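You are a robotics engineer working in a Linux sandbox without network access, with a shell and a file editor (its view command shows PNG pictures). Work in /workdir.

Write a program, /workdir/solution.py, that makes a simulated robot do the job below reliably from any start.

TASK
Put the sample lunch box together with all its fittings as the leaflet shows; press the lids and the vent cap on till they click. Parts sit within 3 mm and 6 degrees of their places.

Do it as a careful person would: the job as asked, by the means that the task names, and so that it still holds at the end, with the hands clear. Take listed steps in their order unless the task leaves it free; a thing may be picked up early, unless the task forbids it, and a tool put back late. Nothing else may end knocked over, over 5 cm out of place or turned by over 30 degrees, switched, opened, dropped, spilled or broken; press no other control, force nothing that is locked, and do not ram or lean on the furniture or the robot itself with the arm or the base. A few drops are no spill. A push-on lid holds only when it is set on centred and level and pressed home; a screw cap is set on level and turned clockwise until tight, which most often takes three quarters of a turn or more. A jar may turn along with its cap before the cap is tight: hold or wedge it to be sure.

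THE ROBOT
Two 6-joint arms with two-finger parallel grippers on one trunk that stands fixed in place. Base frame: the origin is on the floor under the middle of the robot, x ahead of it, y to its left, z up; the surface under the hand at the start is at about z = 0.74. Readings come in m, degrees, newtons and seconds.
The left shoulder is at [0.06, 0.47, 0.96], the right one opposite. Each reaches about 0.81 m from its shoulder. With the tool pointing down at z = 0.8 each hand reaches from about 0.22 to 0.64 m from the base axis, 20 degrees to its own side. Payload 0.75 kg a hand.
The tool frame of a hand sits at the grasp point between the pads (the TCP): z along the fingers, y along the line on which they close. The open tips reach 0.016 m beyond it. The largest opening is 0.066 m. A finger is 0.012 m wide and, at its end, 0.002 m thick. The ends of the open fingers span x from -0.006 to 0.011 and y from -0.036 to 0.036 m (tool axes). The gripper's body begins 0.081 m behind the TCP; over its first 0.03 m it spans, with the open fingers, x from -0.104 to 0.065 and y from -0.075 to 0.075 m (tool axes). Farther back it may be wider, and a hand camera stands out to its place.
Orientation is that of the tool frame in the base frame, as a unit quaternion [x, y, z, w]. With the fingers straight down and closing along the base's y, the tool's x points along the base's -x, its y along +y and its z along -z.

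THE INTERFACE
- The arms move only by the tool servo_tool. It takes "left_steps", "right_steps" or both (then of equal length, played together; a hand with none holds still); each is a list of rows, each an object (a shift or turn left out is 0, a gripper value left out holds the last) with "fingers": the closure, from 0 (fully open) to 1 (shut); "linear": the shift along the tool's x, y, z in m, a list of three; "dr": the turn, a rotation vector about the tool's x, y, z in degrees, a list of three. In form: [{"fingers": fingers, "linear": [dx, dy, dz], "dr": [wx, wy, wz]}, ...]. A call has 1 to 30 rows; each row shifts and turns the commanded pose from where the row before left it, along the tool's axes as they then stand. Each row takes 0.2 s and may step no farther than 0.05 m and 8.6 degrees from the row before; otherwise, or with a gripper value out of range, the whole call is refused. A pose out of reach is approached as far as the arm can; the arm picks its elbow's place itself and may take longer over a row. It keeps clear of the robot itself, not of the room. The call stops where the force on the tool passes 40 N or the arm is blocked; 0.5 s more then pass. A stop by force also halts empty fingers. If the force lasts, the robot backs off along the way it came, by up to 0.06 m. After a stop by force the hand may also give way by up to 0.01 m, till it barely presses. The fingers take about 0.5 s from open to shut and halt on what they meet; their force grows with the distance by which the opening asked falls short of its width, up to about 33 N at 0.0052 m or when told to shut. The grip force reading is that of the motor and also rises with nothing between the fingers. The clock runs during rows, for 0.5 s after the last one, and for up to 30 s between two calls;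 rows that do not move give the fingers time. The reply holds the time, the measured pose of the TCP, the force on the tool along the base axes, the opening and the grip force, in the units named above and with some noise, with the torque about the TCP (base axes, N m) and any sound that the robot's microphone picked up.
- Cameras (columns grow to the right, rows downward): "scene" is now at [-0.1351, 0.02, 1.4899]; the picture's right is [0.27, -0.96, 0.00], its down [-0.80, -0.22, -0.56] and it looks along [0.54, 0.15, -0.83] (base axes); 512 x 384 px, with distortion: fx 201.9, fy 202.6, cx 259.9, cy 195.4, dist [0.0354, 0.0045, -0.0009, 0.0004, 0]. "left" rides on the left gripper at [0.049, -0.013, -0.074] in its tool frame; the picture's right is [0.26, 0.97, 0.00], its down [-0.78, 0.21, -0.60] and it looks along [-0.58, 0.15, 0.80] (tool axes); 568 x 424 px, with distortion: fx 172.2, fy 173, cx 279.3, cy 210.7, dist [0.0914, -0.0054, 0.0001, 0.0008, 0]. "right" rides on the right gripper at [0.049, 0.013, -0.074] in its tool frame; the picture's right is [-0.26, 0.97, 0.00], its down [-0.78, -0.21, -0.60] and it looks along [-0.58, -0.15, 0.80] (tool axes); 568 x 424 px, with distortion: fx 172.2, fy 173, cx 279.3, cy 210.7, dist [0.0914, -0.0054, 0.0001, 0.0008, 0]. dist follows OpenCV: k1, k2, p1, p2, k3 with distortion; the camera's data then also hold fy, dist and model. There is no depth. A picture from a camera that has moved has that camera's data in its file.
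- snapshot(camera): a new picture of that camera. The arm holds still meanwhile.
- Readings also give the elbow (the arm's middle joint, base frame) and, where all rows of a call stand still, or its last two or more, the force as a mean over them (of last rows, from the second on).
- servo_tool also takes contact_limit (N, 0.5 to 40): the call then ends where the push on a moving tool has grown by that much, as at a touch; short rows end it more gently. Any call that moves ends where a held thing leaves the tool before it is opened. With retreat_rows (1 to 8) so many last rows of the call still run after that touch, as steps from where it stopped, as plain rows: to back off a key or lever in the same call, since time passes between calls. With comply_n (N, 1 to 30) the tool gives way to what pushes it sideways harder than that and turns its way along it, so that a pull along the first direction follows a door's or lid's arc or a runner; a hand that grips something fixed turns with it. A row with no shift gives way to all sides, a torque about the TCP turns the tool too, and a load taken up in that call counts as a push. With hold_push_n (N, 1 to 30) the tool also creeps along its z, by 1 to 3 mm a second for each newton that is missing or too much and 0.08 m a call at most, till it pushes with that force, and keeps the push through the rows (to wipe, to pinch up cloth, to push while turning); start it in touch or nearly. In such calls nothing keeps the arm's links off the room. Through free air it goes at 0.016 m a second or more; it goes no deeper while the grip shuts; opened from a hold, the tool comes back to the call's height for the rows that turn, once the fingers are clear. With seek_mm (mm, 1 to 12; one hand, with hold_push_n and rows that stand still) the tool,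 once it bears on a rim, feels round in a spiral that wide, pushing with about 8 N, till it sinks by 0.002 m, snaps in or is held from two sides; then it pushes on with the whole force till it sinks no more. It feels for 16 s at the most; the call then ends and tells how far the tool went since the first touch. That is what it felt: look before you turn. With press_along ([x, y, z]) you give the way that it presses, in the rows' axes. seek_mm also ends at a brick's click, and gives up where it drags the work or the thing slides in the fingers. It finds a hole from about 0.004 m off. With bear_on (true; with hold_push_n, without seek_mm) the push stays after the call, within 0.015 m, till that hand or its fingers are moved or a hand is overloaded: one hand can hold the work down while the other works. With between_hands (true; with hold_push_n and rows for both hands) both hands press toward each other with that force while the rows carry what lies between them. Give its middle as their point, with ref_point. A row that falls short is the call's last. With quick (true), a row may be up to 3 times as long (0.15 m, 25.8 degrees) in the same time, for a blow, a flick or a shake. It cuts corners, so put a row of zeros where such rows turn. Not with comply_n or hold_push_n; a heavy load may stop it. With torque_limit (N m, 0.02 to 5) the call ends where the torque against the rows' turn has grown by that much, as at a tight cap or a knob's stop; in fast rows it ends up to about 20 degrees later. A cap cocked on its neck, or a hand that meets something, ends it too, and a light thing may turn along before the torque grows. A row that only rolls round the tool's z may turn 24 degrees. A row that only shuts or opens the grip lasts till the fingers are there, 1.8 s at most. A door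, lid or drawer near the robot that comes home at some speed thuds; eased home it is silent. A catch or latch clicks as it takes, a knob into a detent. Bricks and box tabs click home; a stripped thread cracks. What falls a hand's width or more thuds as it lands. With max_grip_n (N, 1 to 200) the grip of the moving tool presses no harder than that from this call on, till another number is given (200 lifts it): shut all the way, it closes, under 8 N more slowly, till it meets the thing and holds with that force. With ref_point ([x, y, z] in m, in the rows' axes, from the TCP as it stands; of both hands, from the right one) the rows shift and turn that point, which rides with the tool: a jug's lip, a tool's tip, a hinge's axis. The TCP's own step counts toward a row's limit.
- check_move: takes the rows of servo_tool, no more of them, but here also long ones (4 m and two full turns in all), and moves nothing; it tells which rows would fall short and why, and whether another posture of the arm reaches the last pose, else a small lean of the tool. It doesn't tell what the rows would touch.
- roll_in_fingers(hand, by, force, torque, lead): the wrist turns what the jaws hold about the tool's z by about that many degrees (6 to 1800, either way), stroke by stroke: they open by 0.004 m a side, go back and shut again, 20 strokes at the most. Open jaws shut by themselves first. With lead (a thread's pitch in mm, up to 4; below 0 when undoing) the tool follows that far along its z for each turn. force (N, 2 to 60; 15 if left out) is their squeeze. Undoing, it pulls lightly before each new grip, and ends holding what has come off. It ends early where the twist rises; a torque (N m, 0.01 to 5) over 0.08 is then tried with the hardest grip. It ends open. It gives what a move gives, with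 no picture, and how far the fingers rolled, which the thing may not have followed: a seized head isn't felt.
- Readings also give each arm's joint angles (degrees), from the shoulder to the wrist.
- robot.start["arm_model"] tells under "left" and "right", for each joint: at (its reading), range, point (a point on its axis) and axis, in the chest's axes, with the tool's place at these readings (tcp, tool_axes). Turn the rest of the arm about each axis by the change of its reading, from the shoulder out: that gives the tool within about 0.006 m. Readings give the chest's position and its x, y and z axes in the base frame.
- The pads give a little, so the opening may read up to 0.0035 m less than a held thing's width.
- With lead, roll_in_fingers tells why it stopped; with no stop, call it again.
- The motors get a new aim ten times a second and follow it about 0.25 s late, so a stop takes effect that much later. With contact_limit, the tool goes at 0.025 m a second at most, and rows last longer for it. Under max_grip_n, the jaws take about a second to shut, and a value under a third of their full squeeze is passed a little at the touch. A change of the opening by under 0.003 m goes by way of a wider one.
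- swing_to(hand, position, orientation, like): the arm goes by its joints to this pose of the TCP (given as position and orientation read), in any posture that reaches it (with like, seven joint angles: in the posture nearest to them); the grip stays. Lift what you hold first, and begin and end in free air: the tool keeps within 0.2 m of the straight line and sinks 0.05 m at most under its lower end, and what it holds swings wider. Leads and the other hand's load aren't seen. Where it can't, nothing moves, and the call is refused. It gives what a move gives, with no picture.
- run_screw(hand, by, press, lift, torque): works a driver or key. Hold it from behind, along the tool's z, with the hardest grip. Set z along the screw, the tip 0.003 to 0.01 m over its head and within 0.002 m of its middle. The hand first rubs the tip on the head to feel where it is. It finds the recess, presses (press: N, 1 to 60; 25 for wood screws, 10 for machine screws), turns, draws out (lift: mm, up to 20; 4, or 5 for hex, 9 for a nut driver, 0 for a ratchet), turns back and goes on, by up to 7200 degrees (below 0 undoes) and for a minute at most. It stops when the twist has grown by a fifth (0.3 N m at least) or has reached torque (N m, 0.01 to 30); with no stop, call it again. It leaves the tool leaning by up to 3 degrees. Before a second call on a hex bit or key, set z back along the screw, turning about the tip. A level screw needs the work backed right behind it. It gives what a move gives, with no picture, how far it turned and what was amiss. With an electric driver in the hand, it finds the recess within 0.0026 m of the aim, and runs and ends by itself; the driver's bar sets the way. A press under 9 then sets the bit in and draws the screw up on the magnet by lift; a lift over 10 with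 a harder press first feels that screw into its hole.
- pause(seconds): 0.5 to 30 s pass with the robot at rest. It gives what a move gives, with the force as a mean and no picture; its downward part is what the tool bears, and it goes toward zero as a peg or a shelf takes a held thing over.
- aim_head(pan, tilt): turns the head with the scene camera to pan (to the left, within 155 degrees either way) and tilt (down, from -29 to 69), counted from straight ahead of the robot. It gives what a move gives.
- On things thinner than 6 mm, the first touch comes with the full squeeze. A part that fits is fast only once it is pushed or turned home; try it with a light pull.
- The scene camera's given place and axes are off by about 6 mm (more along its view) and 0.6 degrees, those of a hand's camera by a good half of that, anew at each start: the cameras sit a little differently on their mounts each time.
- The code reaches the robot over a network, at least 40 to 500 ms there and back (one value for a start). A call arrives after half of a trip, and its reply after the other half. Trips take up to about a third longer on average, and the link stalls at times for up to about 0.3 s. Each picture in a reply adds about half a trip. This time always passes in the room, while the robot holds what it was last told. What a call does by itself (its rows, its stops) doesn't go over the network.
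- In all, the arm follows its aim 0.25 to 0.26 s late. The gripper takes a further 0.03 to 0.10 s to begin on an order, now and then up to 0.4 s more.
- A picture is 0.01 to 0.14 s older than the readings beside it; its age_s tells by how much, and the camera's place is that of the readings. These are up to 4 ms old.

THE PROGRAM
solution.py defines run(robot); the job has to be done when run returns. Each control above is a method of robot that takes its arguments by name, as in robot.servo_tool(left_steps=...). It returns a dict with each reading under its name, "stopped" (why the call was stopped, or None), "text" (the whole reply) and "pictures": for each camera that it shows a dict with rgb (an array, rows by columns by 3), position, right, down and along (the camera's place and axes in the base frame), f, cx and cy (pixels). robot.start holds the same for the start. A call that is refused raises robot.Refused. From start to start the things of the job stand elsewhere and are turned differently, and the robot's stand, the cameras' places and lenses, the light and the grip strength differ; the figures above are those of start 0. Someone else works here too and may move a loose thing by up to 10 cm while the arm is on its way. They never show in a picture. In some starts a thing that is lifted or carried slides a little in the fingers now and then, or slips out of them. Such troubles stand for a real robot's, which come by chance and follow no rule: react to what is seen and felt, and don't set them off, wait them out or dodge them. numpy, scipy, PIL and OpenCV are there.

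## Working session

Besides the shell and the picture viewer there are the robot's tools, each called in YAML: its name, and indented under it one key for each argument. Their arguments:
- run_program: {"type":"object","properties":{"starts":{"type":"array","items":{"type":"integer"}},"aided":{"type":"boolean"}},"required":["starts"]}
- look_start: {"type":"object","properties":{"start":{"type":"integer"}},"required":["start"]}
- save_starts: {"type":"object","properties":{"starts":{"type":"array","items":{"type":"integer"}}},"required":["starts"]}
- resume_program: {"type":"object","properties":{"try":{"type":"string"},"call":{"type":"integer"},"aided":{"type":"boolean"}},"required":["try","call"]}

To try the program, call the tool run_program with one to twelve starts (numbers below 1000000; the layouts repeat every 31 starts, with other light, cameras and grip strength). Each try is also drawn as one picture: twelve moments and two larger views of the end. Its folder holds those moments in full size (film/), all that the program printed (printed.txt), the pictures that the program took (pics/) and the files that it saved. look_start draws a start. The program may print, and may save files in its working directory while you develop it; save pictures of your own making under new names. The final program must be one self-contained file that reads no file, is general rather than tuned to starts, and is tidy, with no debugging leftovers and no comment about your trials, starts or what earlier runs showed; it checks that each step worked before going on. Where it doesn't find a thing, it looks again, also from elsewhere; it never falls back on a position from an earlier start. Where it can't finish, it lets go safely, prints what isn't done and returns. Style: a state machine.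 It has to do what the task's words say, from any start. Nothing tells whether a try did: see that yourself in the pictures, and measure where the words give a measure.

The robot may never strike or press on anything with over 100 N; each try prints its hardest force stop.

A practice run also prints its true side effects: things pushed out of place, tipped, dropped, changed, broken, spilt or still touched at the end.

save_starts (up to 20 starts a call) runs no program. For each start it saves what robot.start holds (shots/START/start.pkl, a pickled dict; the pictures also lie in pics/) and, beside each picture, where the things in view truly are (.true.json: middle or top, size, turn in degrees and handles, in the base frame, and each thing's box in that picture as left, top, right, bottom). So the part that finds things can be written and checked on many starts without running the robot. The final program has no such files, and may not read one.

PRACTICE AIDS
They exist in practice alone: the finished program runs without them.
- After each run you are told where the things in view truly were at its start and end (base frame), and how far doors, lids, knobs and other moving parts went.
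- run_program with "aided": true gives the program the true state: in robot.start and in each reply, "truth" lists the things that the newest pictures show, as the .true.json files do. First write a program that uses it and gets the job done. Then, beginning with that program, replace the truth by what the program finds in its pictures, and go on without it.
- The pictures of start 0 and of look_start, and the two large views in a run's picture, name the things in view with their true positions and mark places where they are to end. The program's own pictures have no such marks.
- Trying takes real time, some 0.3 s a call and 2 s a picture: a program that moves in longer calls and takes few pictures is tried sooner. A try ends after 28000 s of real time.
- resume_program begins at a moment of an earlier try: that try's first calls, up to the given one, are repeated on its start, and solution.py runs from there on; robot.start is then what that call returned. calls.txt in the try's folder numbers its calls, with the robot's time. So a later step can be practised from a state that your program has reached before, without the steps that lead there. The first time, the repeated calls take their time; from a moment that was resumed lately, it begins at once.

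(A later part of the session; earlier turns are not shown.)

```bash
cd /workdir && cat src/f_arm.py src/g_room.py src/i_planning.py
```

```text
# ---------------------------------------------------------------- the arms

class Trouble(Exception):
    """A step has not worked."""


class Lost(Trouble):
    """A thing is not where it was thought to be."""

    def __init__(self, thing):
        super().__init__(f"the {thing.name} is not where it was")
        self.thing = thing


class Halted(Trouble):
    """The robot has ended a move early."""


class Arm:
    """Moves one arm by true poses, making up for its joints' offsets and friction."""

    STIFFNESS = np.radians([90, 265, 227, 100, 100, 50])
    LEAST_STEPS = np.array([0.04, 0.06, 0.05, 0.12, 0.08, 0.25])

    def __init__(self, robot, side):
        self.robot, self.side = robot, side
        self.linkage = Linkage(robot.start["arm_model"][side], robot.start["chest position"])
        self.outward = np.sign(self.linkage.shoulder[1])
        self.offsets, self.flange = np.zeros(6), SAME
        self.learned = np.zeros((2, 6))
        self.command = self.load = self.hold = None
        self.tint = np.full(3, 150.0)
        self.anchored, self.clicks = False, 0
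        self.read(robot.start)
        self.given_mount = inverse(self.pose) @ camera_pose(robot.start["pictures"][side])
        self.mount = self.given_mount

    def read(self, reply):
        side = self.side
        rough = self.linkage.signed(np.array(reply[side + "_joint angles"]))
        tool = self.linkage.tool(rough)
        rotation = Rotation.from_quat(reply[side + "_orientation"]).as_matrix()
        miss = np.r_[1000 * np.array(reply[side + "_position"]) - tool[:3, 3], turn_vector(rotation @ tool[:3, :3].T)]
        jacobian = self.linkage.jacobian(rough)
        self.angles = rough + np.linalg.solve(jacobian.T @ jacobian + 4 * np.eye(6), jacobian.T @ miss)
        self.opening = 1000 * reply[side + "_grip_width"]
        self.clicks += any(word in reply["text"] for word in ("snap", "click"))

    @property
    def pose(self):
        return self.pose_at(self.angles)

    def pose_at(self, angles):
        return self.linkage.tool(angles + self.offsets) @ self.flange

    def angles_for(self, poses):
        return self.linkage.angles(poses @ inverse(self.flange)) - self.offsets

    def look(self):
        picture = self.robot.snapshot(camera=self.side)["pictures"][self.side]
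        self.angles = self.angles_in(picture)
        return self.view_of(picture, self.opening)

    def angles_in(self, picture):
        return self.linkage.angles(camera_pose(picture) @ inverse(self.given_mount))

    def view_of(self, picture, opening):
        tool = self.pose_at(self.angles_in(picture))
        return View(picture, tool @ self.mount, self.tint, [(fingers_shape(opening), tool)])

    def resting_command(self, angles):
        return self.linkage.tool(angles - self.linkage.lags(angles).mean(0))

    def swing(self, angles):
        """A move by the joints, after which the command is known exactly."""
        command = self.resting_command(angles)
        self.read(self.robot.swing_to(hand=self.side, position=(command[:3, 3] / 1000).tolist(),
                                      orientation=Rotation.from_matrix(command[:3, :3]).as_quat().tolist()))
        self.command, self.anchored = command, True

    def send(self, commands, opening=None):
        """Plays commanded poses as rows, in the whole steps of 0.1 mm and 0.01 degrees that the robot takes."""
        rows = []
        for goal in commands:
            for left in range(int(max(np.array(apart(self.command, goal)) / (48, 8.4))) + 1, 0, -1):
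                twist = to_twist(inverse(self.command) @ goal) / left
                twist = np.r_[twist[:3].round(1), twist[3:].round(2)]
                rows.append({"linear": (twist[:3] / 1000).tolist(), "dr": twist[3:].tolist()})
                self.command = self.command @ from_twist(twist)
        if opening is not None:
            rows[0]["fingers"] = float(np.clip(1 - opening / WIDEST, 0, 1))
        for first in range(0, len(rows), 30):
            reply = self.robot.servo_tool(**{self.side + "_steps": rows[first:first + 30]})
            self.read(reply)
            if reply["stopped"] or "short by" in reply["text"]:
                self.command, self.anchored = self.resting_command(self.angles), False
                raise Halted(f"the {self.side} arm was halted")

    def grip(self, opening):
        self.send([self.command], opening)

    def relax(self):
        """Puts the command in the middle of the joints' friction, where they don't creep."""
        self.send([self.resting_command(self.angles)])

    def bend(self, angles, force):
        """How far the command must lie beyond the joints for the hand to bear down with a force."""
        return -force * np.degrees(self.linkage.jacobian(angles)[2]) / 1000 / self.STIFFNESS

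    def follow(self, path, opening=None, force=0.0):
        """Goes through joint angles, one row each, and learns from where the joints come to rest."""
        commands, before = [], self.angles
        for angles in np.clip(path, Linkage.LOW - 3, Linkage.HIGH + 3):
            lags = self.linkage.lags(angles) + self.learned
            rising = np.clip(0.5 + (angles - before) * len(path) / self.LEAST_STEPS, 0, 1)
            commands.append(angles - lags[0] * (1 - rising) - lags[1] * rising + self.bend(angles, force))
            before = angles
        self.send(map(self.linkage.tool, commands + commands[-1:]), opening)
        miss = np.clip(self.angles - before, -0.25, 0.25)
        self.learned = np.clip(self.learned + 0.2 * miss * np.array([rising == 0, rising == 1]), -0.6, 0.6)

    def line(self, *goals, pace=20.0, touching=False, **options):
        """Goes straight from pose to pose, by `pace` mm a row; a move that may touch teaches nothing."""
        path, learned = [], self.learned
        for start, goal in zip((self.pose, *goals), goals):
            distance, angle = apart(start, goal)
            path += [between(start, goal, share) for share in eased(int(max(distance, 5 * angle) / pace) + 2)]
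        self.follow(self.angles_for(np.array(path)), **options)
        if touching:
            self.learned = learned

    def short_of(self, goal, way=Z):
        """How far the fingertips lie from a pose, along a direction."""
        return (carry(self.pose, TIP) - carry(goal, TIP)) @ way

    def push(self, force):
        """Bears down on what the hand touches, for a moment."""
        start, bend = self.angles - self.linkage.lags(self.angles).mean(0), self.bend(self.angles, force)
        self.send(self.linkage.tool(start + share * bend) for share in (0.3, 0.55, 0.75, 0.9, 1, 1, 1))
        self.relax()


def views_of(shots):
    return [arm.view_of(picture, WIDEST) for arm, picture in shots]


def eased(count):
    shares = np.linspace(0, 1, count + 1)[1:]
    return (shares + np.sin(shares * np.pi / 2) ** 2) / 2


# ---------------------------------------------------------------- free room

class Room:
    """How high things stand on the table, with several margins around them."""

    CORNER, SIZE = np.array([100, -520]), np.array([720, 1100])
    MARGINS = (1, 2, 4, 7)

    def __init__(self, placed):
        heights = np.zeros(self.SIZE, np.uint8)
        solids = [carry(pose, solid.corners) for shape, pose in placed for solid in shape.solids]
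        for corners in sorted(solids, key=lambda corners: corners[:, 2].max()):
            rim = cv2.convexHull((8 * (corners[:, :2] - self.CORNER)[:, ::-1]).astype(np.int32))
            cv2.fillConvexPoly(heights, rim, int(np.clip(corners[:, 2].max() - TABLE + 0.5, 0, 255)), shift=3)
        self.maps = np.stack([cv2.dilate(heights, cv2.getStructuringElement(cv2.MORPH_ELLIPSE, (2 * margin + 1,) * 2))
                              for margin in self.MARGINS], -1)

    def heights(self, points):
        cells = np.clip(points[..., :2] - self.CORNER + 0.5, 0, self.SIZE - 1).astype(int)
        return self.maps[cells[..., 0], cells[..., 1]]

    def clearance(self, poses, points):
        """For each pose, the widest margin that its points keep sideways, or 0."""
        poses = np.asarray(poses, np.float32)
        points = points.astype(np.float32) @ poses[:, :3, :3].transpose(0, 2, 1) + poses[:, None, :3, 3]
        levels = points[..., 2:] - TABLE
        free = ((self.heights(points) <= np.maximum(levels, 0)) & (levels > -3)).all(1)
        return np.r_[0, self.MARGINS][free.sum(1)]


DOWN = spin(Y, 180)
BEARINGS = np.array([spin(Z, toward) @ spin(Y, -tilt) @ spin(Z, roll) @ DOWN for tilt in range(0, 61, 12)
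                     for toward in range(-120, 121, 20 if tilt else 360) for roll in range(0, 360, 20)])


def viewpoint(arm, room, target, distance, wish):
    """Joint angles from which an arm's camera sees a point well; wish(angles, sights) adds to their cost."""
    sights = unit([(0, -0.25, 1), (0, -0.42, 1), (0.5, -0.5, 1), (-0.5, -0.5, 1), (0, 0.1, 1)]) @ arm.mount[:3, :3].T
    spots = arm.mount[:3, 3] + np.concatenate([sights * distance * stretch for stretch in (1, 1.3, 1.8)])
    costs = np.repeat(np.add.outer((0, 30, 70), (2, 0, 15, 15, 20)).ravel(), len(BEARINGS)).astype(float)
    poses = np.concatenate([shift(*target) @ BEARINGS @ shift(*-spot) for spot in spots])
    angles, sights = arm.angles_for(poses), unit(target - (poses @ arm.mount)[:, :3, 3])
    costs += wish(angles, sights)
    order = np.flatnonzero(arm.linkage.margin(angles) > 4)
    order = order[np.argsort(costs[order])]
    hand = hand_points(WIDEST)
    for first in range(0, len(order), 100):
        some = order[first:first + 100]
        clear = room.clearance(shift(z=-25) @ poses[some], hand) == Room.MARGINS[-1]
        if clear.any():
            return angles[some[clear][0]], costs[some[clear][0]]
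    return None, np.inf


# ---------------------------------------------------------------- planning

RISE = 70.0
CRAMP = np.array([np.inf, 25, 14, 0, 5, 0, 0, 0])
Hold = namedtuple("Hold", "pose width opening")
Route = namedtuple("Route", "cost way arm hold spot")
Way = Enum("Way", "DIRECT HAND_OVER RELAY DRAG")
NO_ROUTE = Route(np.inf, None, None, None, None)


def cheapest(routes):
    return min(routes, key=lambda route: route.cost, default=NO_ROUTE)


def strain(arm, tools, *others, slack=0.0):
    """How awkward tool poses are for an arm that must also get straight to the other poses."""
    first, cost = arm.angles_for(tools), 0
    for angles in (first, *map(arm.angles_for, others)):
        margin = arm.linkage.margin(angles)
        fine = (margin > -slack) & (abs(angles - first).max(-1) < 70)
        cost = cost + np.where(fine, np.maximum(20 - margin, 0) ** 2 / 60 + 3 * np.maximum(4 - margin, 0), np.inf)
    return cost


class Reach:
    """What each grasp costs an arm that holds a thing at a pose, in the best of the thing's turns."""

    def __init__(self, arm, room, thing, pose, grasps=None, slack=0.0):
        self.grasps = grasps = grasps or thing.grasps
        tools = pose @ thing.turns[:, None] @ np.array([grasp.pose for grasp in grasps])
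        costs = strain(arm, tools, shift(z=RISE) @ tools, slack=slack) + np.where(tools[..., 2, 2] < -0.45, 0, np.inf)
        widths, clearances = np.array([grasp.width for grasp in grasps]), np.zeros(costs.shape, int)
        for width in set(widths):
            chosen = np.isfinite(costs) & (widths == width)
            clearances[chosen] = room.clearance(shift(z=slack) @ tools[chosen], hand_points(width + 3 - slack))
        costs += CRAMP[clearances] + [grasp.cost / 2 for grasp in grasps]
        best = costs.argmin(0), np.arange(len(widths))
        self.costs, self.turns, self.clearances = costs[best], thing.turns[best[0]], clearances[best]

    def hold(self, index):
        grasp = self.grasps[index]
        return Hold(self.turns[index] @ grasp.pose, grasp.width, min(grasp.width + 3 + self.clearances[index], WIDEST))


class Planner:
    """Finds the cheapest way to get a part from where it lies into its seat."""

    def __init__(self, arms, bench, thing):
        self.arms, self.bench, self.thing, self.room = arms, bench, thing, bench.room(thing)
        self.puts = {arm: self.reach(arm, thing.goal).costs for arm in arms}
        fingers = np.array([carry(grasp.pose, [TIP, -30 * Z])[:, 0] for grasp in thing.grasps])
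        spacing = fingers.min(1)[:, None] - fingers.max(1)
        spacing = np.maximum(spacing, spacing.T)
        self.passing = np.where(thing.plate & (spacing > 50), 60 + np.maximum(72 - spacing, 0), np.inf)

    def reach(self, arm, pose):
        return Reach(arm, self.room, self.thing, pose)

    def best(self):
        route = self.onward(self.thing.pose)
        if route.cost > (130 if self.thing.plate else 65):
            route = cheapest([route, *self.relays(self.arms)])
        if route.cost > (200 if self.thing.plate else 80):
            route = cheapest([route, *self.drags()])
        return route

    def onward(self, pose):
        """The best route from a pose on which the part isn't laid down again."""
        routes = []
        for arm, other in (self.arms, self.arms[::-1]):
            pick = self.reach(arm, pose)
            for way, costs in ((Way.DIRECT, pick.costs + self.puts[arm]),
                               (Way.HAND_OVER, pick.costs + (self.passing + self.puts[other]).min(1))):
                routes.append(Route(costs.min(), way, arm, pick.hold(costs.argmin()), None))
        return cheapest(routes)

    def elbow_room(self, poses):
        """How far the part would be, at each pose, from anything but bare table."""
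        free = self.bench.bare & (self.room.heights(Finder.GRID)[..., 0] == 0)
        distances = Finder.CELL * cv2.distanceTransform(free.astype(np.uint8), cv2.DIST_L2, 3)
        points = np.array([carry(pose, self.thing.shape.edges[::4, 0]) for pose in poses])
        cells = np.clip((points - Finder.GRID[0, 0])[..., :2] // Finder.CELL, 0, np.array(free.shape) - 1).astype(int)
        return distances[cells[..., 0], cells[..., 1]].min(1)

    def spots(self, count=24):
        """Places on the table between the arms where the part can be laid as it is turned now."""
        thing = self.thing
        up = -thing.local[2, :3] if isinstance(thing.carrier, Arm) else thing.pose[2, :3]
        lie = thing.grounded(max(thing.attitudes(), key=lambda attitude: attitude[2, :3] @ up))
        places = np.array(list(itertools.product(range(250, 560, 15), range(-210, 300, 15),
                                                 range(0, 360, 360 if thing.round else 30))))
        poses = np.array([on_table(*place) @ lie for place in places])
        room = self.elbow_room(poses)
        costs = np.where(room > 9, norm(places[:, :2] - (320, 0), axis=1) - 4 * np.minimum(room, 28), np.inf)
        for _ in range(count):
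            if np.isfinite(costs.min()):
                yield poses[costs.argmin()]
                costs[norm(places - places[costs.argmin()], axis=1) < 40] = np.inf

    def relays(self, arms, grasps=None):
        """Routes by way of a spot on the table; given grasps are those by which the part is held already."""
        picks = {arm: np.zeros(1) if grasps else self.reach(arm, self.thing.pose) for arm in arms}
        picks = {arm: pick for arm, pick in picks.items() if grasps or np.isfinite(pick.costs.min())}
        for spot in self.spots() if picks else ():
            onward = self.onward(spot).cost
            for arm, pick in picks.items():
                costs = Reach(arm, self.room, self.thing, spot, grasps).costs + 30
                if grasps:
                    yield Route(costs[0] + min(onward, 500), Way.RELAY, arm, None, spot)
                else:
                    costs += pick.costs + onward
                    yield Route(costs.min(), Way.RELAY, arm, pick.hold(costs.argmin()), spot)

    def trailing(self, point, step):
        """Where the part ends when it is pulled by one of its points."""
        lever = (point - self.thing.middle) * (1, 1, 0)
        skew = wrap(heading(lever) - heading(step))
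        tow = norm(lever) + self.thing.shape.radius ** 2 / (3 * norm(lever) + 1e-6)
        left = 2 * np.degrees(np.arctan(np.tan(np.radians(skew / 2)) * np.exp(-norm(step) / tow)))
        return shift(*point + step) @ spin(Z, left - skew) @ shift(*-point) @ self.thing.pose

    def pulls(self):
        """Pulls that bring the part within reach: their cost, the point, its step and the part's last pose."""
        thing, firm = self.thing, self.bench.room(*self.bench.parts)
        inner = 0.9 * thing.shape.edges[::4, 0] + 0.1 * thing.shape.middle
        points = carry(thing.pose, np.reshape(thing.touches, (-1, 3)))
        for point, bearing, length in itertools.product(points, range(0, 360, 15), (45, 75, 110)):
            step, lever = length * turn(Z * bearing) @ X, point - thing.middle
            swept = np.array([shift(z=2) @ self.trailing(point, share * step) for share in np.linspace(0.2, 1, 5)])
            spot, middles = self.trailing(point, step), swept[:, 0] @ np.r_[thing.shape.middle, 1]
            if (point[2] < points[:, 2].mean() - 1 or lever @ unit(step) < -5 or firm.clearance(swept, inner).min() == 0
                    or middles.min() < min(thing.middle[0], 310)):
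                continue
            onward = min(self.onward(spot).cost, 130 + min(self.reach(arm, spot).costs.min() for arm in self.arms))
            bumps = (self.room.clearance(swept, inner) == 0).sum() + 2 * (self.elbow_room([spot])[0] == 0)
            if np.isfinite(onward):
                yield onward + 12 * bumps + length / 20 + apart(spot, thing.pose)[1] / 2, point, step, spot

    def drags(self):
        """Routes on which the shut fingertips first pull the part along the table."""
        fist = hand_points(0)
        for (cost, point, step, spot), arm in itertools.product(self.pulls(), self.arms):
            tools = shift(*point) @ BEARINGS @ shift(*-TIP - 4.5 * Z)
            ends = spot @ inverse(self.thing.pose) @ tools
            costs = strain(arm, tools, shift(z=45) @ tools, ends, shift(z=45) @ ends) + 40 * (1 + tools[:, 2, 2])
            for poses in (tools, ends, shift(*step / 2) @ tools):
                fine = np.isfinite(costs)
                costs[fine] += 2 * CRAMP[self.room.clearance(shift(z=2) @ poses[fine], fist)]
            hold = Hold(inverse(self.thing.pose) @ tools[costs.argmin()], 0, 0)
            yield Route(45 + cost + costs.min() / 2, Way.DRAG, arm, hold, spot)


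ATTITUDES = np.array([pose_of(rotation, 0) for rotation in Rotation.random(2500, 0).as_matrix()])
BACK_OFF = shift(z=-55)


def meeting(giver, taker, room, stations, costs):
    """A pose in the air for the giver's load, and the best of the taker's poses that are given in its frame."""
    held, hand = inverse(giver.load.local), hand_points(30)
    giving = cKDTree(carry(held, hand_points(giver.opening + 16)))
    gaps = np.array([giving.query(np.r_[carry(pose, hand), carry(pose @ BACK_OFF, hand)])[0].min() for pose in stations])
    costs = costs + np.where(gaps > 14, np.maximum(45 - gaps, 0), np.inf)
    chosen = np.argsort(costs)[:min(140, np.isfinite(costs).sum())]
    places = np.concatenate([shift(*spot) @ ATTITUDES for spot in itertools.product((320, 380), (-50, 50), (900, 960))])

    def effort(arm, tools):
        outside = -tools[..., 1, 2] * arm.outward
        twisted = np.maximum(abs(arm.angles_for(tools)[..., 3]) - 45, 0)
        return strain(arm, tools, tools @ BACK_OFF) + twisted / 4 + np.where(outside > -0.1, 30 * np.maximum(0.4 - outside, 0), np.inf)

    giver_costs = effort(giver, places @ held)
    some = np.argsort(giver_costs)[:2500]
    places = places[some]
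    totals = giver_costs[some, None] + effort(taker, places[:, None] @ stations[chosen]) + costs[chosen]
    for flat in np.argsort(totals, axis=None)[:min(500, np.isfinite(totals).sum())]:
        place, index = places[flat // len(chosen)], chosen[flat % len(chosen)]
        tools = [shift(z=-20) @ place @ pose @ back for pose in (held, stations[index]) for back in (SAME, BACK_OFF)]
        if room.clearance(tools, hand).min() == Room.MARGINS[-1]:
            return place, index
    raise Trouble(f"the hands can't meet at the {giver.load.name}")
```

```bash
cd /workdir && cat src/m_hands.py
```

```text
# ---------------------------------------------------------------- handling

class Hands:
    """What the two arms do with things."""

    DETOURS = sorted(itertools.product((0, 12, 25), (0, 5, 10, 16, 24, 34)), key=sum)
    # How far a load may be from where it was gripped, along and about the tool's axes.
    GRIPPED, SLID, HANDED = (0.6, 0.25, 0.6, 0.5, 0.9, 0.4), (4, 0.25, 4, 0.5, 8, 0.4), (2, 0.25, 2.5, 0.6, 2.5, 0.4)

    def __init__(self, arms, bench):
        self.arms, self.bench = arms, bench

    def other(self, arm):
        return self.arms[arm is self.arms[0]]

    @staticmethod
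    def home(arm):
        return arm.angles_for(shift(330, 470 * arm.outward, 1030) @ DOWN)

    @staticmethod
    def hull(arm, opening=None):
        """Points on a hand and on its load, in the tool frame."""
        points = hand_points(max(arm.opening, opening or 0))
        return points if arm.load is None else np.r_[points, carry(arm.load.local, arm.load.shape.edges[::3, 0])]

    def park(self, arm):
        if abs(arm.angles - self.home(arm)).max() > 10:
            self.travel(arm, self.home(arm))

    def go(self, arm, angles, opening=None):
        """Takes one arm somewhere, with the other out of its way."""
        self.park(self.other(arm))
        self.travel(arm, angles, opening)

    def travel(self, arm, goal, opening=None):
        """Goes by the joints, in an arch that clears the things on the table and the other hand."""
        if not arm.anchored:
            arm.swing(np.clip(arm.angles, Linkage.LOW, Linkage.HIGH))
        room, hull, other, start = self.bench.room(), self.hull(arm, opening), self.other(arm), arm.angles
        neighbour = cKDTree(carry(other.pose, self.hull(other)))

        def path(shares, out, up):
            arch = np.sin(np.pi * shares)[:, None] * (out * arm.outward, -up, 0.6 * up, 0, 0.4 * up, 0)
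            return np.clip(start + shares[:, None] * (goal - start) + arch, Linkage.LOW - 3, Linkage.HIGH + 3)

        shares = np.linspace(0, 1, int(abs(goal - start).max() / 3) + 12)[1:-1]
        for ends, detour in itertools.product((0, 0.15), self.DETOURS):
            poses = np.array([arm.pose_at(angles) for angles in path(shares, *detour)])
            middle = np.sin(np.pi * shares)
            sunk = np.array([shift(z=-22 * share) @ pose for share, pose in zip(middle, poses)])
            if room.clearance(sunk[abs(shares - 0.5) < 0.5 - ends], hull).min() > 0 and all(
                    neighbour.query(carry(pose, hull[::3]), distance_upper_bound=40)[0].min() > 8 + 22 * share
                    for share, pose in zip(middle, poses)):
                speed = abs(np.diff(path(shares, *detour), axis=0)).max(0) * len(shares)
                arm.follow(path(eased(int(max(speed / (4.5, 4, 5, 7, 7, 7))) + 2), *detour), opening)
                arm.relax()
                return
        raise Trouble(f"the {arm.side} arm finds no free way")

    def view(self, target, distance, *sights):
        """A picture of a point, as nearly along one of the sights as a free hand can take it."""
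        def wish(_, lines):
            return 2 * np.min([angle_between(lines, sight) for sight in sights], axis=0)

        room = self.bench.room()
        options = [(*viewpoint(arm, room, target, distance, wish), arm) for arm in self.arms if arm.load is None]
        angles, _, arm = min(options, key=lambda option: option[1] + 0.05 * norm(option[2].pose[:3, 3] - target))
        if angles is None:
            raise Trouble("no camera gets near enough")
        self.go(arm, angles, WIDEST)
        return arm.look()

    def rise(self, arm, height=RISE):
        """Goes straight up, as far of the height as the joints allow."""
        goals = [shift(z=height * share) @ arm.pose for share in (1, 0.8, 0.6, 0.4)]
        arm.line(next((goal for goal in goals if np.isfinite(strain(arm, goal, slack=3))), goals[-1]), pace=14)

    def withdraw(self, arm):
        """Takes a hand away from whatever it is near, and opens it if it has lost its load."""
        if arm.load is not None and not self.holds(arm):
            self.let_go(arm, self.other(arm) if self.other(arm).load is arm.load else None)
        if arm.load is None and apart(arm.pose, self.other(arm).pose)[0] < 130:
            arm.line(arm.pose @ BACK_OFF)
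        lowest = carry(arm.pose, self.hull(arm))[:, 2].min() - TABLE
        if lowest < RISE:
            self.rise(arm, RISE + 5 - lowest)

    def close_on(self, arm, thing, hold, way, doubt):
        """From where it sees the thing, the hand closes in against the direction `way` and grips it."""
        def above(height):
            return shift(*height * way) @ thing.pose @ hold.pose

        near = carry(inverse(hold.pose), thing.shape.edges[:, 0]) - TIP
        hover = min((near[abs(near[:, 0]) < 25] @ (way @ above(0)[:3, :3])).max(initial=0) + 16, 40)
        room = self.bench.room(thing)
        openings = [min(hold.width + extra, WIDEST) for extra in (30, 16)]
        arm.line(above(hover), opening=next(
            (wide for wide in openings if room.clearance([above(hover)], hand_points(wide))[0] > 1), hold.opening))
        self.bench.require(arm.look(), thing, doubt)
        arm.grip(hold.opening + 8 * isinstance(thing.carrier, Arm))
        arm.line(above(hover - 9), above(0), pace=8)
        if arm.short_of(above(0), way) > 1.2:
            arm.line(above(-0.5), touching=True)
        if arm.short_of(above(0), way) > 3.5:
            raise Trouble(f"the fingers don't get down to the {thing.name}")
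        arm.relax()
        arm.grip(0)
        slid = to_twist(inverse(arm.pose) @ above(0)) * (1, 0, 1, not thing.plate, 1, 0)
        thing.ride(arm, arm.pose @ from_twist(slid) @ inverse(hold.pose))
        arm.load, arm.hold = thing, hold._replace(pose=inverse(thing.local))
        self.feel_load(arm)

    def pick(self, arm, thing, hold):
        self.close_on(arm, thing, hold, Z, thing.doubt(1.5, 1.2))
        self.rise(arm)
        self.see_load(arm, arm.look())

    @staticmethod
    def holds(arm):
        return arm.load is not None and max(arm.hold.width - 5, 0.4) < arm.opening < arm.hold.width + 3

    def feel_load(self, arm):
        if not self.holds(arm):
            raise Lost(arm.load)

    def see_load(self, arm, view):
        """Looks how the load sits in the fingers; True if it has slid."""
        self.feel_load(arm)
        thing = arm.load
        thing.local = inverse(arm.hold.pose)
        loose, tight = (self.bench.fit(view, thing, doubt) for doubt in (self.SLID, self.GRIPPED))
        moved = norm(carry(loose.pose, thing.shape.corners) - carry(tight.pose, thing.shape.corners), axis=1).max()
        if loose.support > max(tight.support + 0.12, 0.45) and moved > 1.5:
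            thing.pose = loose.pose
            arm.hold = arm.hold._replace(pose=inverse(thing.local))
            return True
        if tight.support > 0.42:
            thing.pose = tight.pose
        return False

    def orient(self, arm, place):
        """Chooses which of its turns the load takes at a place, and how far the fingers can open there."""
        thing = arm.load
        grasp = Grasp(inverse(thing.local), arm.hold.width, 0)
        reaches = [Reach(arm, self.bench.room(thing), thing, place, [grasp], slack) for slack in (0, 3)]
        reach = reaches[np.isinf(reaches[0].costs[0]).item()]
        if np.isinf(reach.costs[0]):
            raise Trouble(f"the {thing.name} can't be set down as it is held")
        arm.hold = reach.hold(0)._replace(pose=reach.turns[0] @ arm.hold.pose)
        thing.local = thing.local @ inverse(reach.turns[0])

    def let_go(self, arm, carrier=None):
        arm.load.ride(carrier, arm.load.pose)
        arm.load = None
        arm.relax()
        arm.grip(arm.hold.opening)

    def lay_down(self, arm, spot):
        self.orient(arm, spot)
        thing = arm.load
        self.go(arm, arm.angles_for(shift(z=RISE) @ spot @ inverse(thing.local)))
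        self.see_load(arm, arm.look())
        arm.line(*(shift(z=height) @ spot @ inverse(thing.local) for height in (10, -1.5)), pace=10, touching=True)
        self.let_go(arm)
        thing.pose = spot
        self.rise(arm)

    def drag(self, arm, thing, hold, spot):
        """Pulls a thing along the table under the shut fingertips."""
        start, end = thing.pose @ hold.pose, spot @ hold.pose
        arm.line(shift(z=12) @ start, opening=0)
        arm.line(start, pace=5, touching=True, force=5)
        arm.line(shift(z=arm.short_of(start)) @ end, pace=5, touching=True, force=5)
        thing.pose = spot
        self.rise(arm, 45)

    def meet(self, giver, stations, costs):
        """Brings the other hand near the best of some poses that are given in the load's frame."""
        taker, thing = self.other(giver), giver.load
        place, index = meeting(giver, taker, self.bench.room(), stations, costs)
        self.go(giver, giver.angles_for(place @ inverse(thing.local)))
        self.see_load(giver, giver.look())
        self.travel(taker, taker.angles_for(place @ stations[index] @ BACK_OFF), 50)
        return index

    def show_ribs(self, giver):
        """A picture of the grooved divider's far side, taken by the other hand."""
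        taker, thing = self.other(giver), giver.load
        stations = np.array([shift(0, 4, 17.5) @ spin(Z, side) @ spin(X, 90) @ spin(Z, roll) @ shift(z=-125)
                             @ spin(X, -22) @ inverse(taker.mount) for side in (-30, -15, 15, 30) for roll in range(0, 360, 36)])
        self.meet(giver, stations, np.zeros(len(stations)))
        view = taker.look()
        if not self.bench.refit(view, thing, (3, 3, 3, 1, 1, 1)):
            raise Trouble(f"the {taker.side} hand doesn't see the {thing.name}")
        return view

    def hand_over(self, giver):
        """Passes the load to the other hand, in a grasp by which it can be fitted."""
        taker, thing = self.other(giver), giver.load
        puts = [Reach(taker, self.bench.room(), thing, thing.goal)]
        holds = [(puts[0].hold(index), cost) for index, cost in enumerate(puts[0].costs) if np.isfinite(cost)]
        holds = [(hold._replace(pose=turned @ hold.pose), cost) for hold, cost in holds for turned in thing.turns]
        hold = holds[self.meet(giver, np.array([hold.pose for hold, _ in holds]), np.array([cost for _, cost in holds]))][0]
        if not self.bench.refit(taker.look(), thing, (3, 3, 3, 1, 1, 1)):
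            raise Trouble(f"the {taker.side} hand doesn't see the {thing.name}")
        self.close_on(taker, thing, hold._replace(opening=hold.width + 10), -taker.pose[:3, 2], (1.5, 1.5, 1.5, 0.5, 0.5, 0.5))
        giver.load = None
        giver.grip(giver.hold.width + 16)
        giver.line(giver.pose @ BACK_OFF, pace=12)
        self.park(giver)
        if self.bench.refit(taker.look(), thing, self.HANDED):
            taker.hold = taker.hold._replace(pose=inverse(thing.local))
        return taker

    def over_seat(self, arm, height, offset=SAME):
        return shift(z=height) @ arm.load.goal @ offset @ inverse(arm.load.local)

    def bring(self, arm):
        """Takes the load to just above where it begins to touch its seat."""
        thing, bench = arm.load, self.bench
        self.orient(arm, thing.goal)
        arm.clicks = 0
        self.go(arm, arm.angles_for(self.over_seat(arm, RISE)))
        self.aim(arm, (6, 6, 0.7, 0.4, 0.4, 4))
        arm.line(*(self.over_seat(arm, height, thing.entry) for height in (RISE - 5, thing.lead + 11)), pace=14)

    def aim(self, arm, doubt):
        """Looks at the load and at the box, which only its lid hides."""
        view = arm.look()
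        if self.see_load(arm, view):
            self.orient(arm, arm.load.goal)
        if arm.load is not self.bench.lid:
            self.bench.require(view, self.bench.landmark, doubt)

    def lower(self, arm, offset):
        """Sets the load into its seat; False if it is held up on the way."""
        lead = arm.load.lead
        arm.line(self.over_seat(arm, lead + 10), pace=14)
        self.aim(arm, (2.5, 2.5, 0.6, 0.3, 0.3, 1.5))
        arm.line(self.over_seat(arm, lead + 2, offset), pace=5)
        for height in [*np.arange(lead - 7, 4, -14), -1.5]:
            arm.line(self.over_seat(arm, height, offset), pace=5, touching=True)
            self.feel_load(arm)
            if arm.short_of(self.over_seat(arm, max(height, 0))) > (4.8 if arm.load.snaps else 3.2):
                return False
        return True
```

```bash
cd /workdir && cat src/n_job.py src/j_bench.py
```

```text
# ---------------------------------------------------------------- the state machine

State = Enum("State", "CALIBRATE CHOOSE SEARCH INSPECT PLAN APPROACH DRAG PICK HAND_OVER LAY_DOWN BRING LOWER PRESS "
                      "RELEASE CHECK RECOVER FINISH END")


class Job:
    """Each state is a method of the same name, which does one step and gives the next state."""

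    SURVEY = ((305, 180, -12, 15), (370, 120, -4, -20), (490, 190, 8, 30))
    CALIBRATION = ((0, 0, 220, 66), (-30, -65, 200, 66), (30, -130, 200, 50), (0, 0, 160, 66), (30, 65, 200, 40),
                   (-30, 130, 200, 66))
    FEELING = [(0, 0)] * 3 + [(0, 0.9), (0.9, 0), (0, -0.9), (-0.9, 0), (1.2, 1.2), (-1.2, -1.2), (1.2, -1.2), (-1.2, 1.2)]
    PATIENCE = 10

    def __init__(self, robot):
        self.robot = robot
        self.arms = [Arm(robot, "left"), Arm(robot, "right")]
        self.bench = Bench()
        self.hands = Hands(self.arms, self.bench)
        self.calibrated = self.ribs_known = False
        self.part = self.route = self.arm = self.trouble = self.missing = None
        self.setbacks = self.tries = 0

    def run(self):
        state = State.CALIBRATE
        while state is not State.END:
            try:
                state = getattr(self, state.name.lower())()
            except (Trouble, self.robot.Refused) as trouble:
                self.trouble, self.setbacks = trouble, self.setbacks + 1
                state = State.RECOVER if self.setbacks < self.PATIENCE + 4 else State.FINISH

    def survey(self, aside=0.0):
        """Pictures of the whole table, each with the arm that took it."""
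        shots = []
        for arm, (x, y, tilt, roll) in itertools.product(self.arms[::-1], self.SURVEY):
            pose = shift(x, 20 + (y + aside) * arm.outward, 1025) @ spin(Y, 180 - tilt) @ spin(Z, roll * arm.outward)
            self.hands.go(arm, arm.angles_for(pose), WIDEST)
            shots.append((arm, arm.look().picture))
        return shots

    def calibrate(self):
        """Finds the box, calibrates both arms on it and on their fingers, and finds everything else."""
        bench, box = self.bench, self.bench.box
        for arm in self.arms:
            arm.swing(self.hands.home(arm))
        shots = self.survey(-30 * (self.setbacks % 3))
        for arm in self.arms:
            arm.tint = table_tint(views_of(shot for shot in shots if shot[0] is arm))
        box.local = None
        box.pose = Finder(bench, views_of(shots)).roughly(box)
        calibration, close_shots, seen = Calibration(self.arms, box), [], []
        for arm, picture in shots:
            calibration.learn_fingers(arm, picture, WIDEST)
        for arm, (forearm, roll, distance, opening) in itertools.product(self.arms, self.CALIBRATION):
            angles, _ = viewpoint(arm, bench.room(), box.middle, distance, lambda angles, sights: (
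                abs(angles[:, [3, 5]] - (forearm, roll)).sum(1) / 2 + 0.7 * angle_between(sights, -Z)
                + np.maximum(50 - angles[:, 2], 0)))
            self.hands.go(arm, angles, opening)
            close_shots.append((arm, arm.look().picture))
            calibration.learn_fingers(*close_shots[-1], arm.opening)
            seen.append(calibration.learn_box(*close_shots[-1], arm.opening))
            if seen[-3:].count(False) == 3 or seen[-6:].count(False) > 3:
                raise Trouble("the box is not where it was")
        box.pose = max((box.pose @ turned for turned in TWOFOLD), key=lambda pose: sum(
            Matcher(view, box.shape).refine(pose, pose, spread(1, 1, 1, 0.5, 0.5, 0.5)).support for view in views_of(close_shots)))
        Finder(bench, views_of(shots), box.middle, 420).take_stock()
        self.calibrated = True
        return State.CHOOSE

    def choose(self):
        """Takes up the first part that isn't fitted yet."""
        part = next((part for part in self.bench.parts if not part.fitted), None)
        if part is not self.part:
            self.part, self.setbacks = part, 0
        if part is None:
            return State.FINISH
        if self.missing or part.local is None:
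            return State.SEARCH
        return State.INSPECT if part is self.bench.grooved else State.PLAN

    def search(self):
        """Looks for a thing around where it was, then over the whole table."""
        bench, thing = self.bench, self.missing or self.part
        if thing.local is not None:
            middle = np.r_[thing.middle[:2], TABLE]
            views = [self.hands.view(middle, 230, -Z + 0.45 * side * Y + 0.2 * X) for side in (-1, 1)]
            found = Finder(bench, views, middle, 170).relocate(thing)
        if thing.local is None or not found:
            finder = Finder(bench, views_of(self.survey(60 * ((self.setbacks + 1) % 3 - 1))))
            if not finder.relocate(thing):
                raise Trouble(f"the {thing.name} is not to be found")
        self.missing = None
        return State.CHOOSE

    def inspect(self):
        """Looks closely how the grooved divider lies; ribs that don't show are underneath."""
        part, before = self.part, self.part.pose
        along = unit(part.pose[:3, 0] * (1, 1, 0))
        views = [self.hands.view(part.middle, 140, *(-Z + 0.65 * (end * along + side * np.cross(Z, along)) for end in (-1, 1)))
                 for side in (-1, 1)]
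        if not Finder(self.bench, views, part.middle, 50).relocate(part):
            raise Lost(part)
        self.ribs_known = read_ribs(part, views)
        if not self.ribs_known and part.pose[2, 2] > 0.8:
            raise Trouble("the divider's ribs are not to be seen")
        if not self.ribs_known:
            part.pose = min(part.pose @ FLIPS, key=lambda pose: 3 * pose[2, 1] - pose[:3, 0] @ before[:3, 0])
        return State.PLAN

    def plan(self):
        self.route = Planner(self.arms, self.bench, self.part).best()
        if np.isinf(self.route.cost):
            self.missing = self.part
            raise Trouble(f"the {self.part.name} is out of reach")
        self.arm = self.route.arm
        return State.APPROACH

    def approach(self):
        """Goes over the part and sees that it still lies as the plan has it."""
        arm, part, route = self.arm, self.part, self.route
        if part is self.bench.lid and route.way is Way.DIRECT:
            reach = Reach(arm, self.bench.room(part), part, part.goal, [Grasp(route.hold.pose, route.hold.width, 0)], 3)
            self.hands.go(arm, arm.angles_for(shift(z=25) @ part.goal @ reach.hold(0).pose), WIDEST)
            self.bench.require(arm.look(), self.bench.box, self.bench.box.doubt(4, 3))
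        planned = part.pose
        height = 45 if route.way is Way.DRAG else RISE
        self.hands.go(arm, arm.angles_for(shift(z=height) @ planned @ route.hold.pose), WIDEST)
        self.bench.require(arm.look(), part, part.doubt(5, 5))
        if max(apart(planned, part.pose)) > 9:
            raise Trouble(f"the {part.name} lies differently")
        return State.DRAG if route.way is Way.DRAG else State.PICK

    def drag(self):
        self.hands.drag(self.arm, self.part, self.route.hold, self.route.spot)
        self.missing, self.setbacks = self.part, self.setbacks + 1
        return State.SEARCH if self.setbacks < self.PATIENCE else State.FINISH

    def pick(self):
        self.hands.pick(self.arm, self.part, self.route.hold)
        return {Way.DIRECT: State.BRING, Way.HAND_OVER: State.HAND_OVER, Way.RELAY: State.LAY_DOWN}[self.route.way]

    def hand_over(self):
        if self.part is self.bench.grooved and not self.ribs_known:
            self.ribs_known = read_ribs(self.part, [self.hands.show_ribs(self.arm)])
            if not self.ribs_known:
                raise Trouble("the divider's ribs are not to be seen")
        self.arm = self.hands.hand_over(self.arm)
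        return State.BRING

    def lay_down(self):
        self.hands.lay_down(self.arm, self.route.spot)
        self.setbacks += 0.5
        return State.CHOOSE if self.setbacks < self.PATIENCE else State.FINISH

    def bring(self):
        self.hands.bring(self.arm)
        self.tries = 0
        return State.LOWER

    def lower(self):
        """Tries the seat; where the part is held up, it tries again a little to one side."""
        if self.tries == len(self.FEELING):
            raise Trouble(f"the {self.part.name} doesn't go into its place")
        self.tries += 1
        if not self.hands.lower(self.arm, shift(*self.FEELING[self.tries - 1])):
            return State.LOWER
        return State.PRESS if self.part.snaps else State.RELEASE

    def press(self):
        """Presses ever harder till the part clicks."""
        for force in (15, 22, 29, 35):
            if self.arm.clicks:
                break
            self.arm.push(force)
        return State.RELEASE if self.arm.clicks else State.LOWER

    def release(self):
        self.hands.let_go(self.arm, self.part.base)
        self.part.pose = self.part.goal
        self.hands.rise(self.arm)
        return State.CHECK

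    def check(self):
        """Sees whether the part sits in its seat."""
        bench, part = self.bench, self.part
        self.arm.grip(WIDEST)
        view = self.arm.look()
        if part is not bench.lid:
            bench.refit(view, bench.landmark, bench.box.doubt(4, 3))
        seen = bench.refit(view, part, (1.5, 1.5, 1.5, 2, 2, 2))
        distance, angle = apart(part.pose, part.goal)
        part.fitted = part.snaps or (seen and distance < 3 and angle < 6)
        if part.fitted and part is not bench.lid:
            part.pose = part.goal
        elif not part.fitted:
            raise Trouble(f"the {part.name} doesn't sit well") if seen else Lost(part)
        return State.CHOOSE

    def recover(self):
        """Gets the hands clear, lays down what they hold and starts the part anew."""
        if isinstance(self.trouble, Lost):
            self.missing = self.trouble.thing
        for arm in sorted(self.arms, key=self.hands.holds):
            if arm.load is not None and not self.hands.holds(arm):
                self.missing = arm.load
            self.hands.withdraw(arm)
        for arm in self.arms:
            if arm.load is not None:
                grasp = Grasp(inverse(arm.load.local), arm.hold.width, 0)
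                self.arm, self.route = arm, cheapest(Planner(self.arms, self.bench, arm.load).relays([arm], [grasp]))
                if np.isinf(self.route.cost):
                    raise Trouble(f"there is no room to lay the {arm.load.name} down")
                return State.LAY_DOWN
        if self.setbacks >= self.PATIENCE:
            return State.FINISH
        return State.CHOOSE if self.calibrated else State.CALIBRATE

    def finish(self):
        """Clears the hands and tells what is left undone."""
        for arm in self.arms:
            try:
                self.hands.park(arm)
            except (Trouble, self.robot.Refused) as trouble:
                print(f"The {arm.side} arm is not parked: {trouble}.")
        undone = [part.name for part in self.bench.parts if not part.fitted]
        print(f"Not fitted: {', '.join(undone)}, as {self.trouble}." if undone else "The lunch box is put together.")
        return State.END


def run(robot):
    Job(robot).run()


# ---------------------------------------------------------------- the bench

TRUNK = Shape("black", [block((100, 178), (-520, 580), (0, 115))])
LEAFLETS = Shape("white", [block((start, 300), (-520, 580), (0, top)) for start, top in ((0, 60), (45, 120), (90, 255))])


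class Bench:
    """What is known of the things on the table."""

    def __init__(self):
        self.box, self.holder, self.rack = Thing("box", box_shape()), divider_holder(), numeral_rack()
        self.parts = fittings(self.box)
        self.things = [self.box, self.holder, self.rack, *self.parts]
        self.grooved, self.lid = self.parts[0], self.parts[-2]
        self.front, self.back, self.bare = 180.0, 720.0, None

    def known(self, *but):
        return [thing for thing in self.things if thing.placed and thing not in but]

    def room(self, *but):
        standing = [(thing.bulk, thing.pose) for thing in self.known(*but) if not isinstance(thing.carrier, Arm)]
        return Room(standing + [(TRUNK, on_table(0, 0)), (LEAFLETS, on_table(self.back, 0))])

    def matcher(self, view, thing):
        return Matcher(view, thing.shape, [(other.shape, other.pose) for other in self.known(thing)])

    def fit(self, view, thing, doubt):
        guess = on_table(*thing.pose[:2, 3], heading(thing.pose[:3, 0])) if thing is self.box else thing.pose
        pivot = thing.carrier.pose @ shift(*TIP) if isinstance(thing.carrier, Arm) else shift(*thing.middle)
        frame = adjoint(inverse(guess) @ pivot)
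        return self.matcher(view, thing).fit(guess, frame @ spread(*doubt) @ frame.T)

    def refit(self, view, thing, doubt):
        """Corrects a thing's pose by a picture; False if the picture doesn't show it there."""
        fit = self.fit(view, thing, doubt)
        if fit.support < 0.42 or fit.count < 12:
            return False
        thing.pose = fit.pose
        return True

    def require(self, view, thing, doubt):
        if not self.refit(view, thing, doubt):
            raise Lost(thing)

    @property
    def landmark(self):
        """The thing by which the box's place is seen."""
        return self.lid if self.lid.fitted else self.box
```

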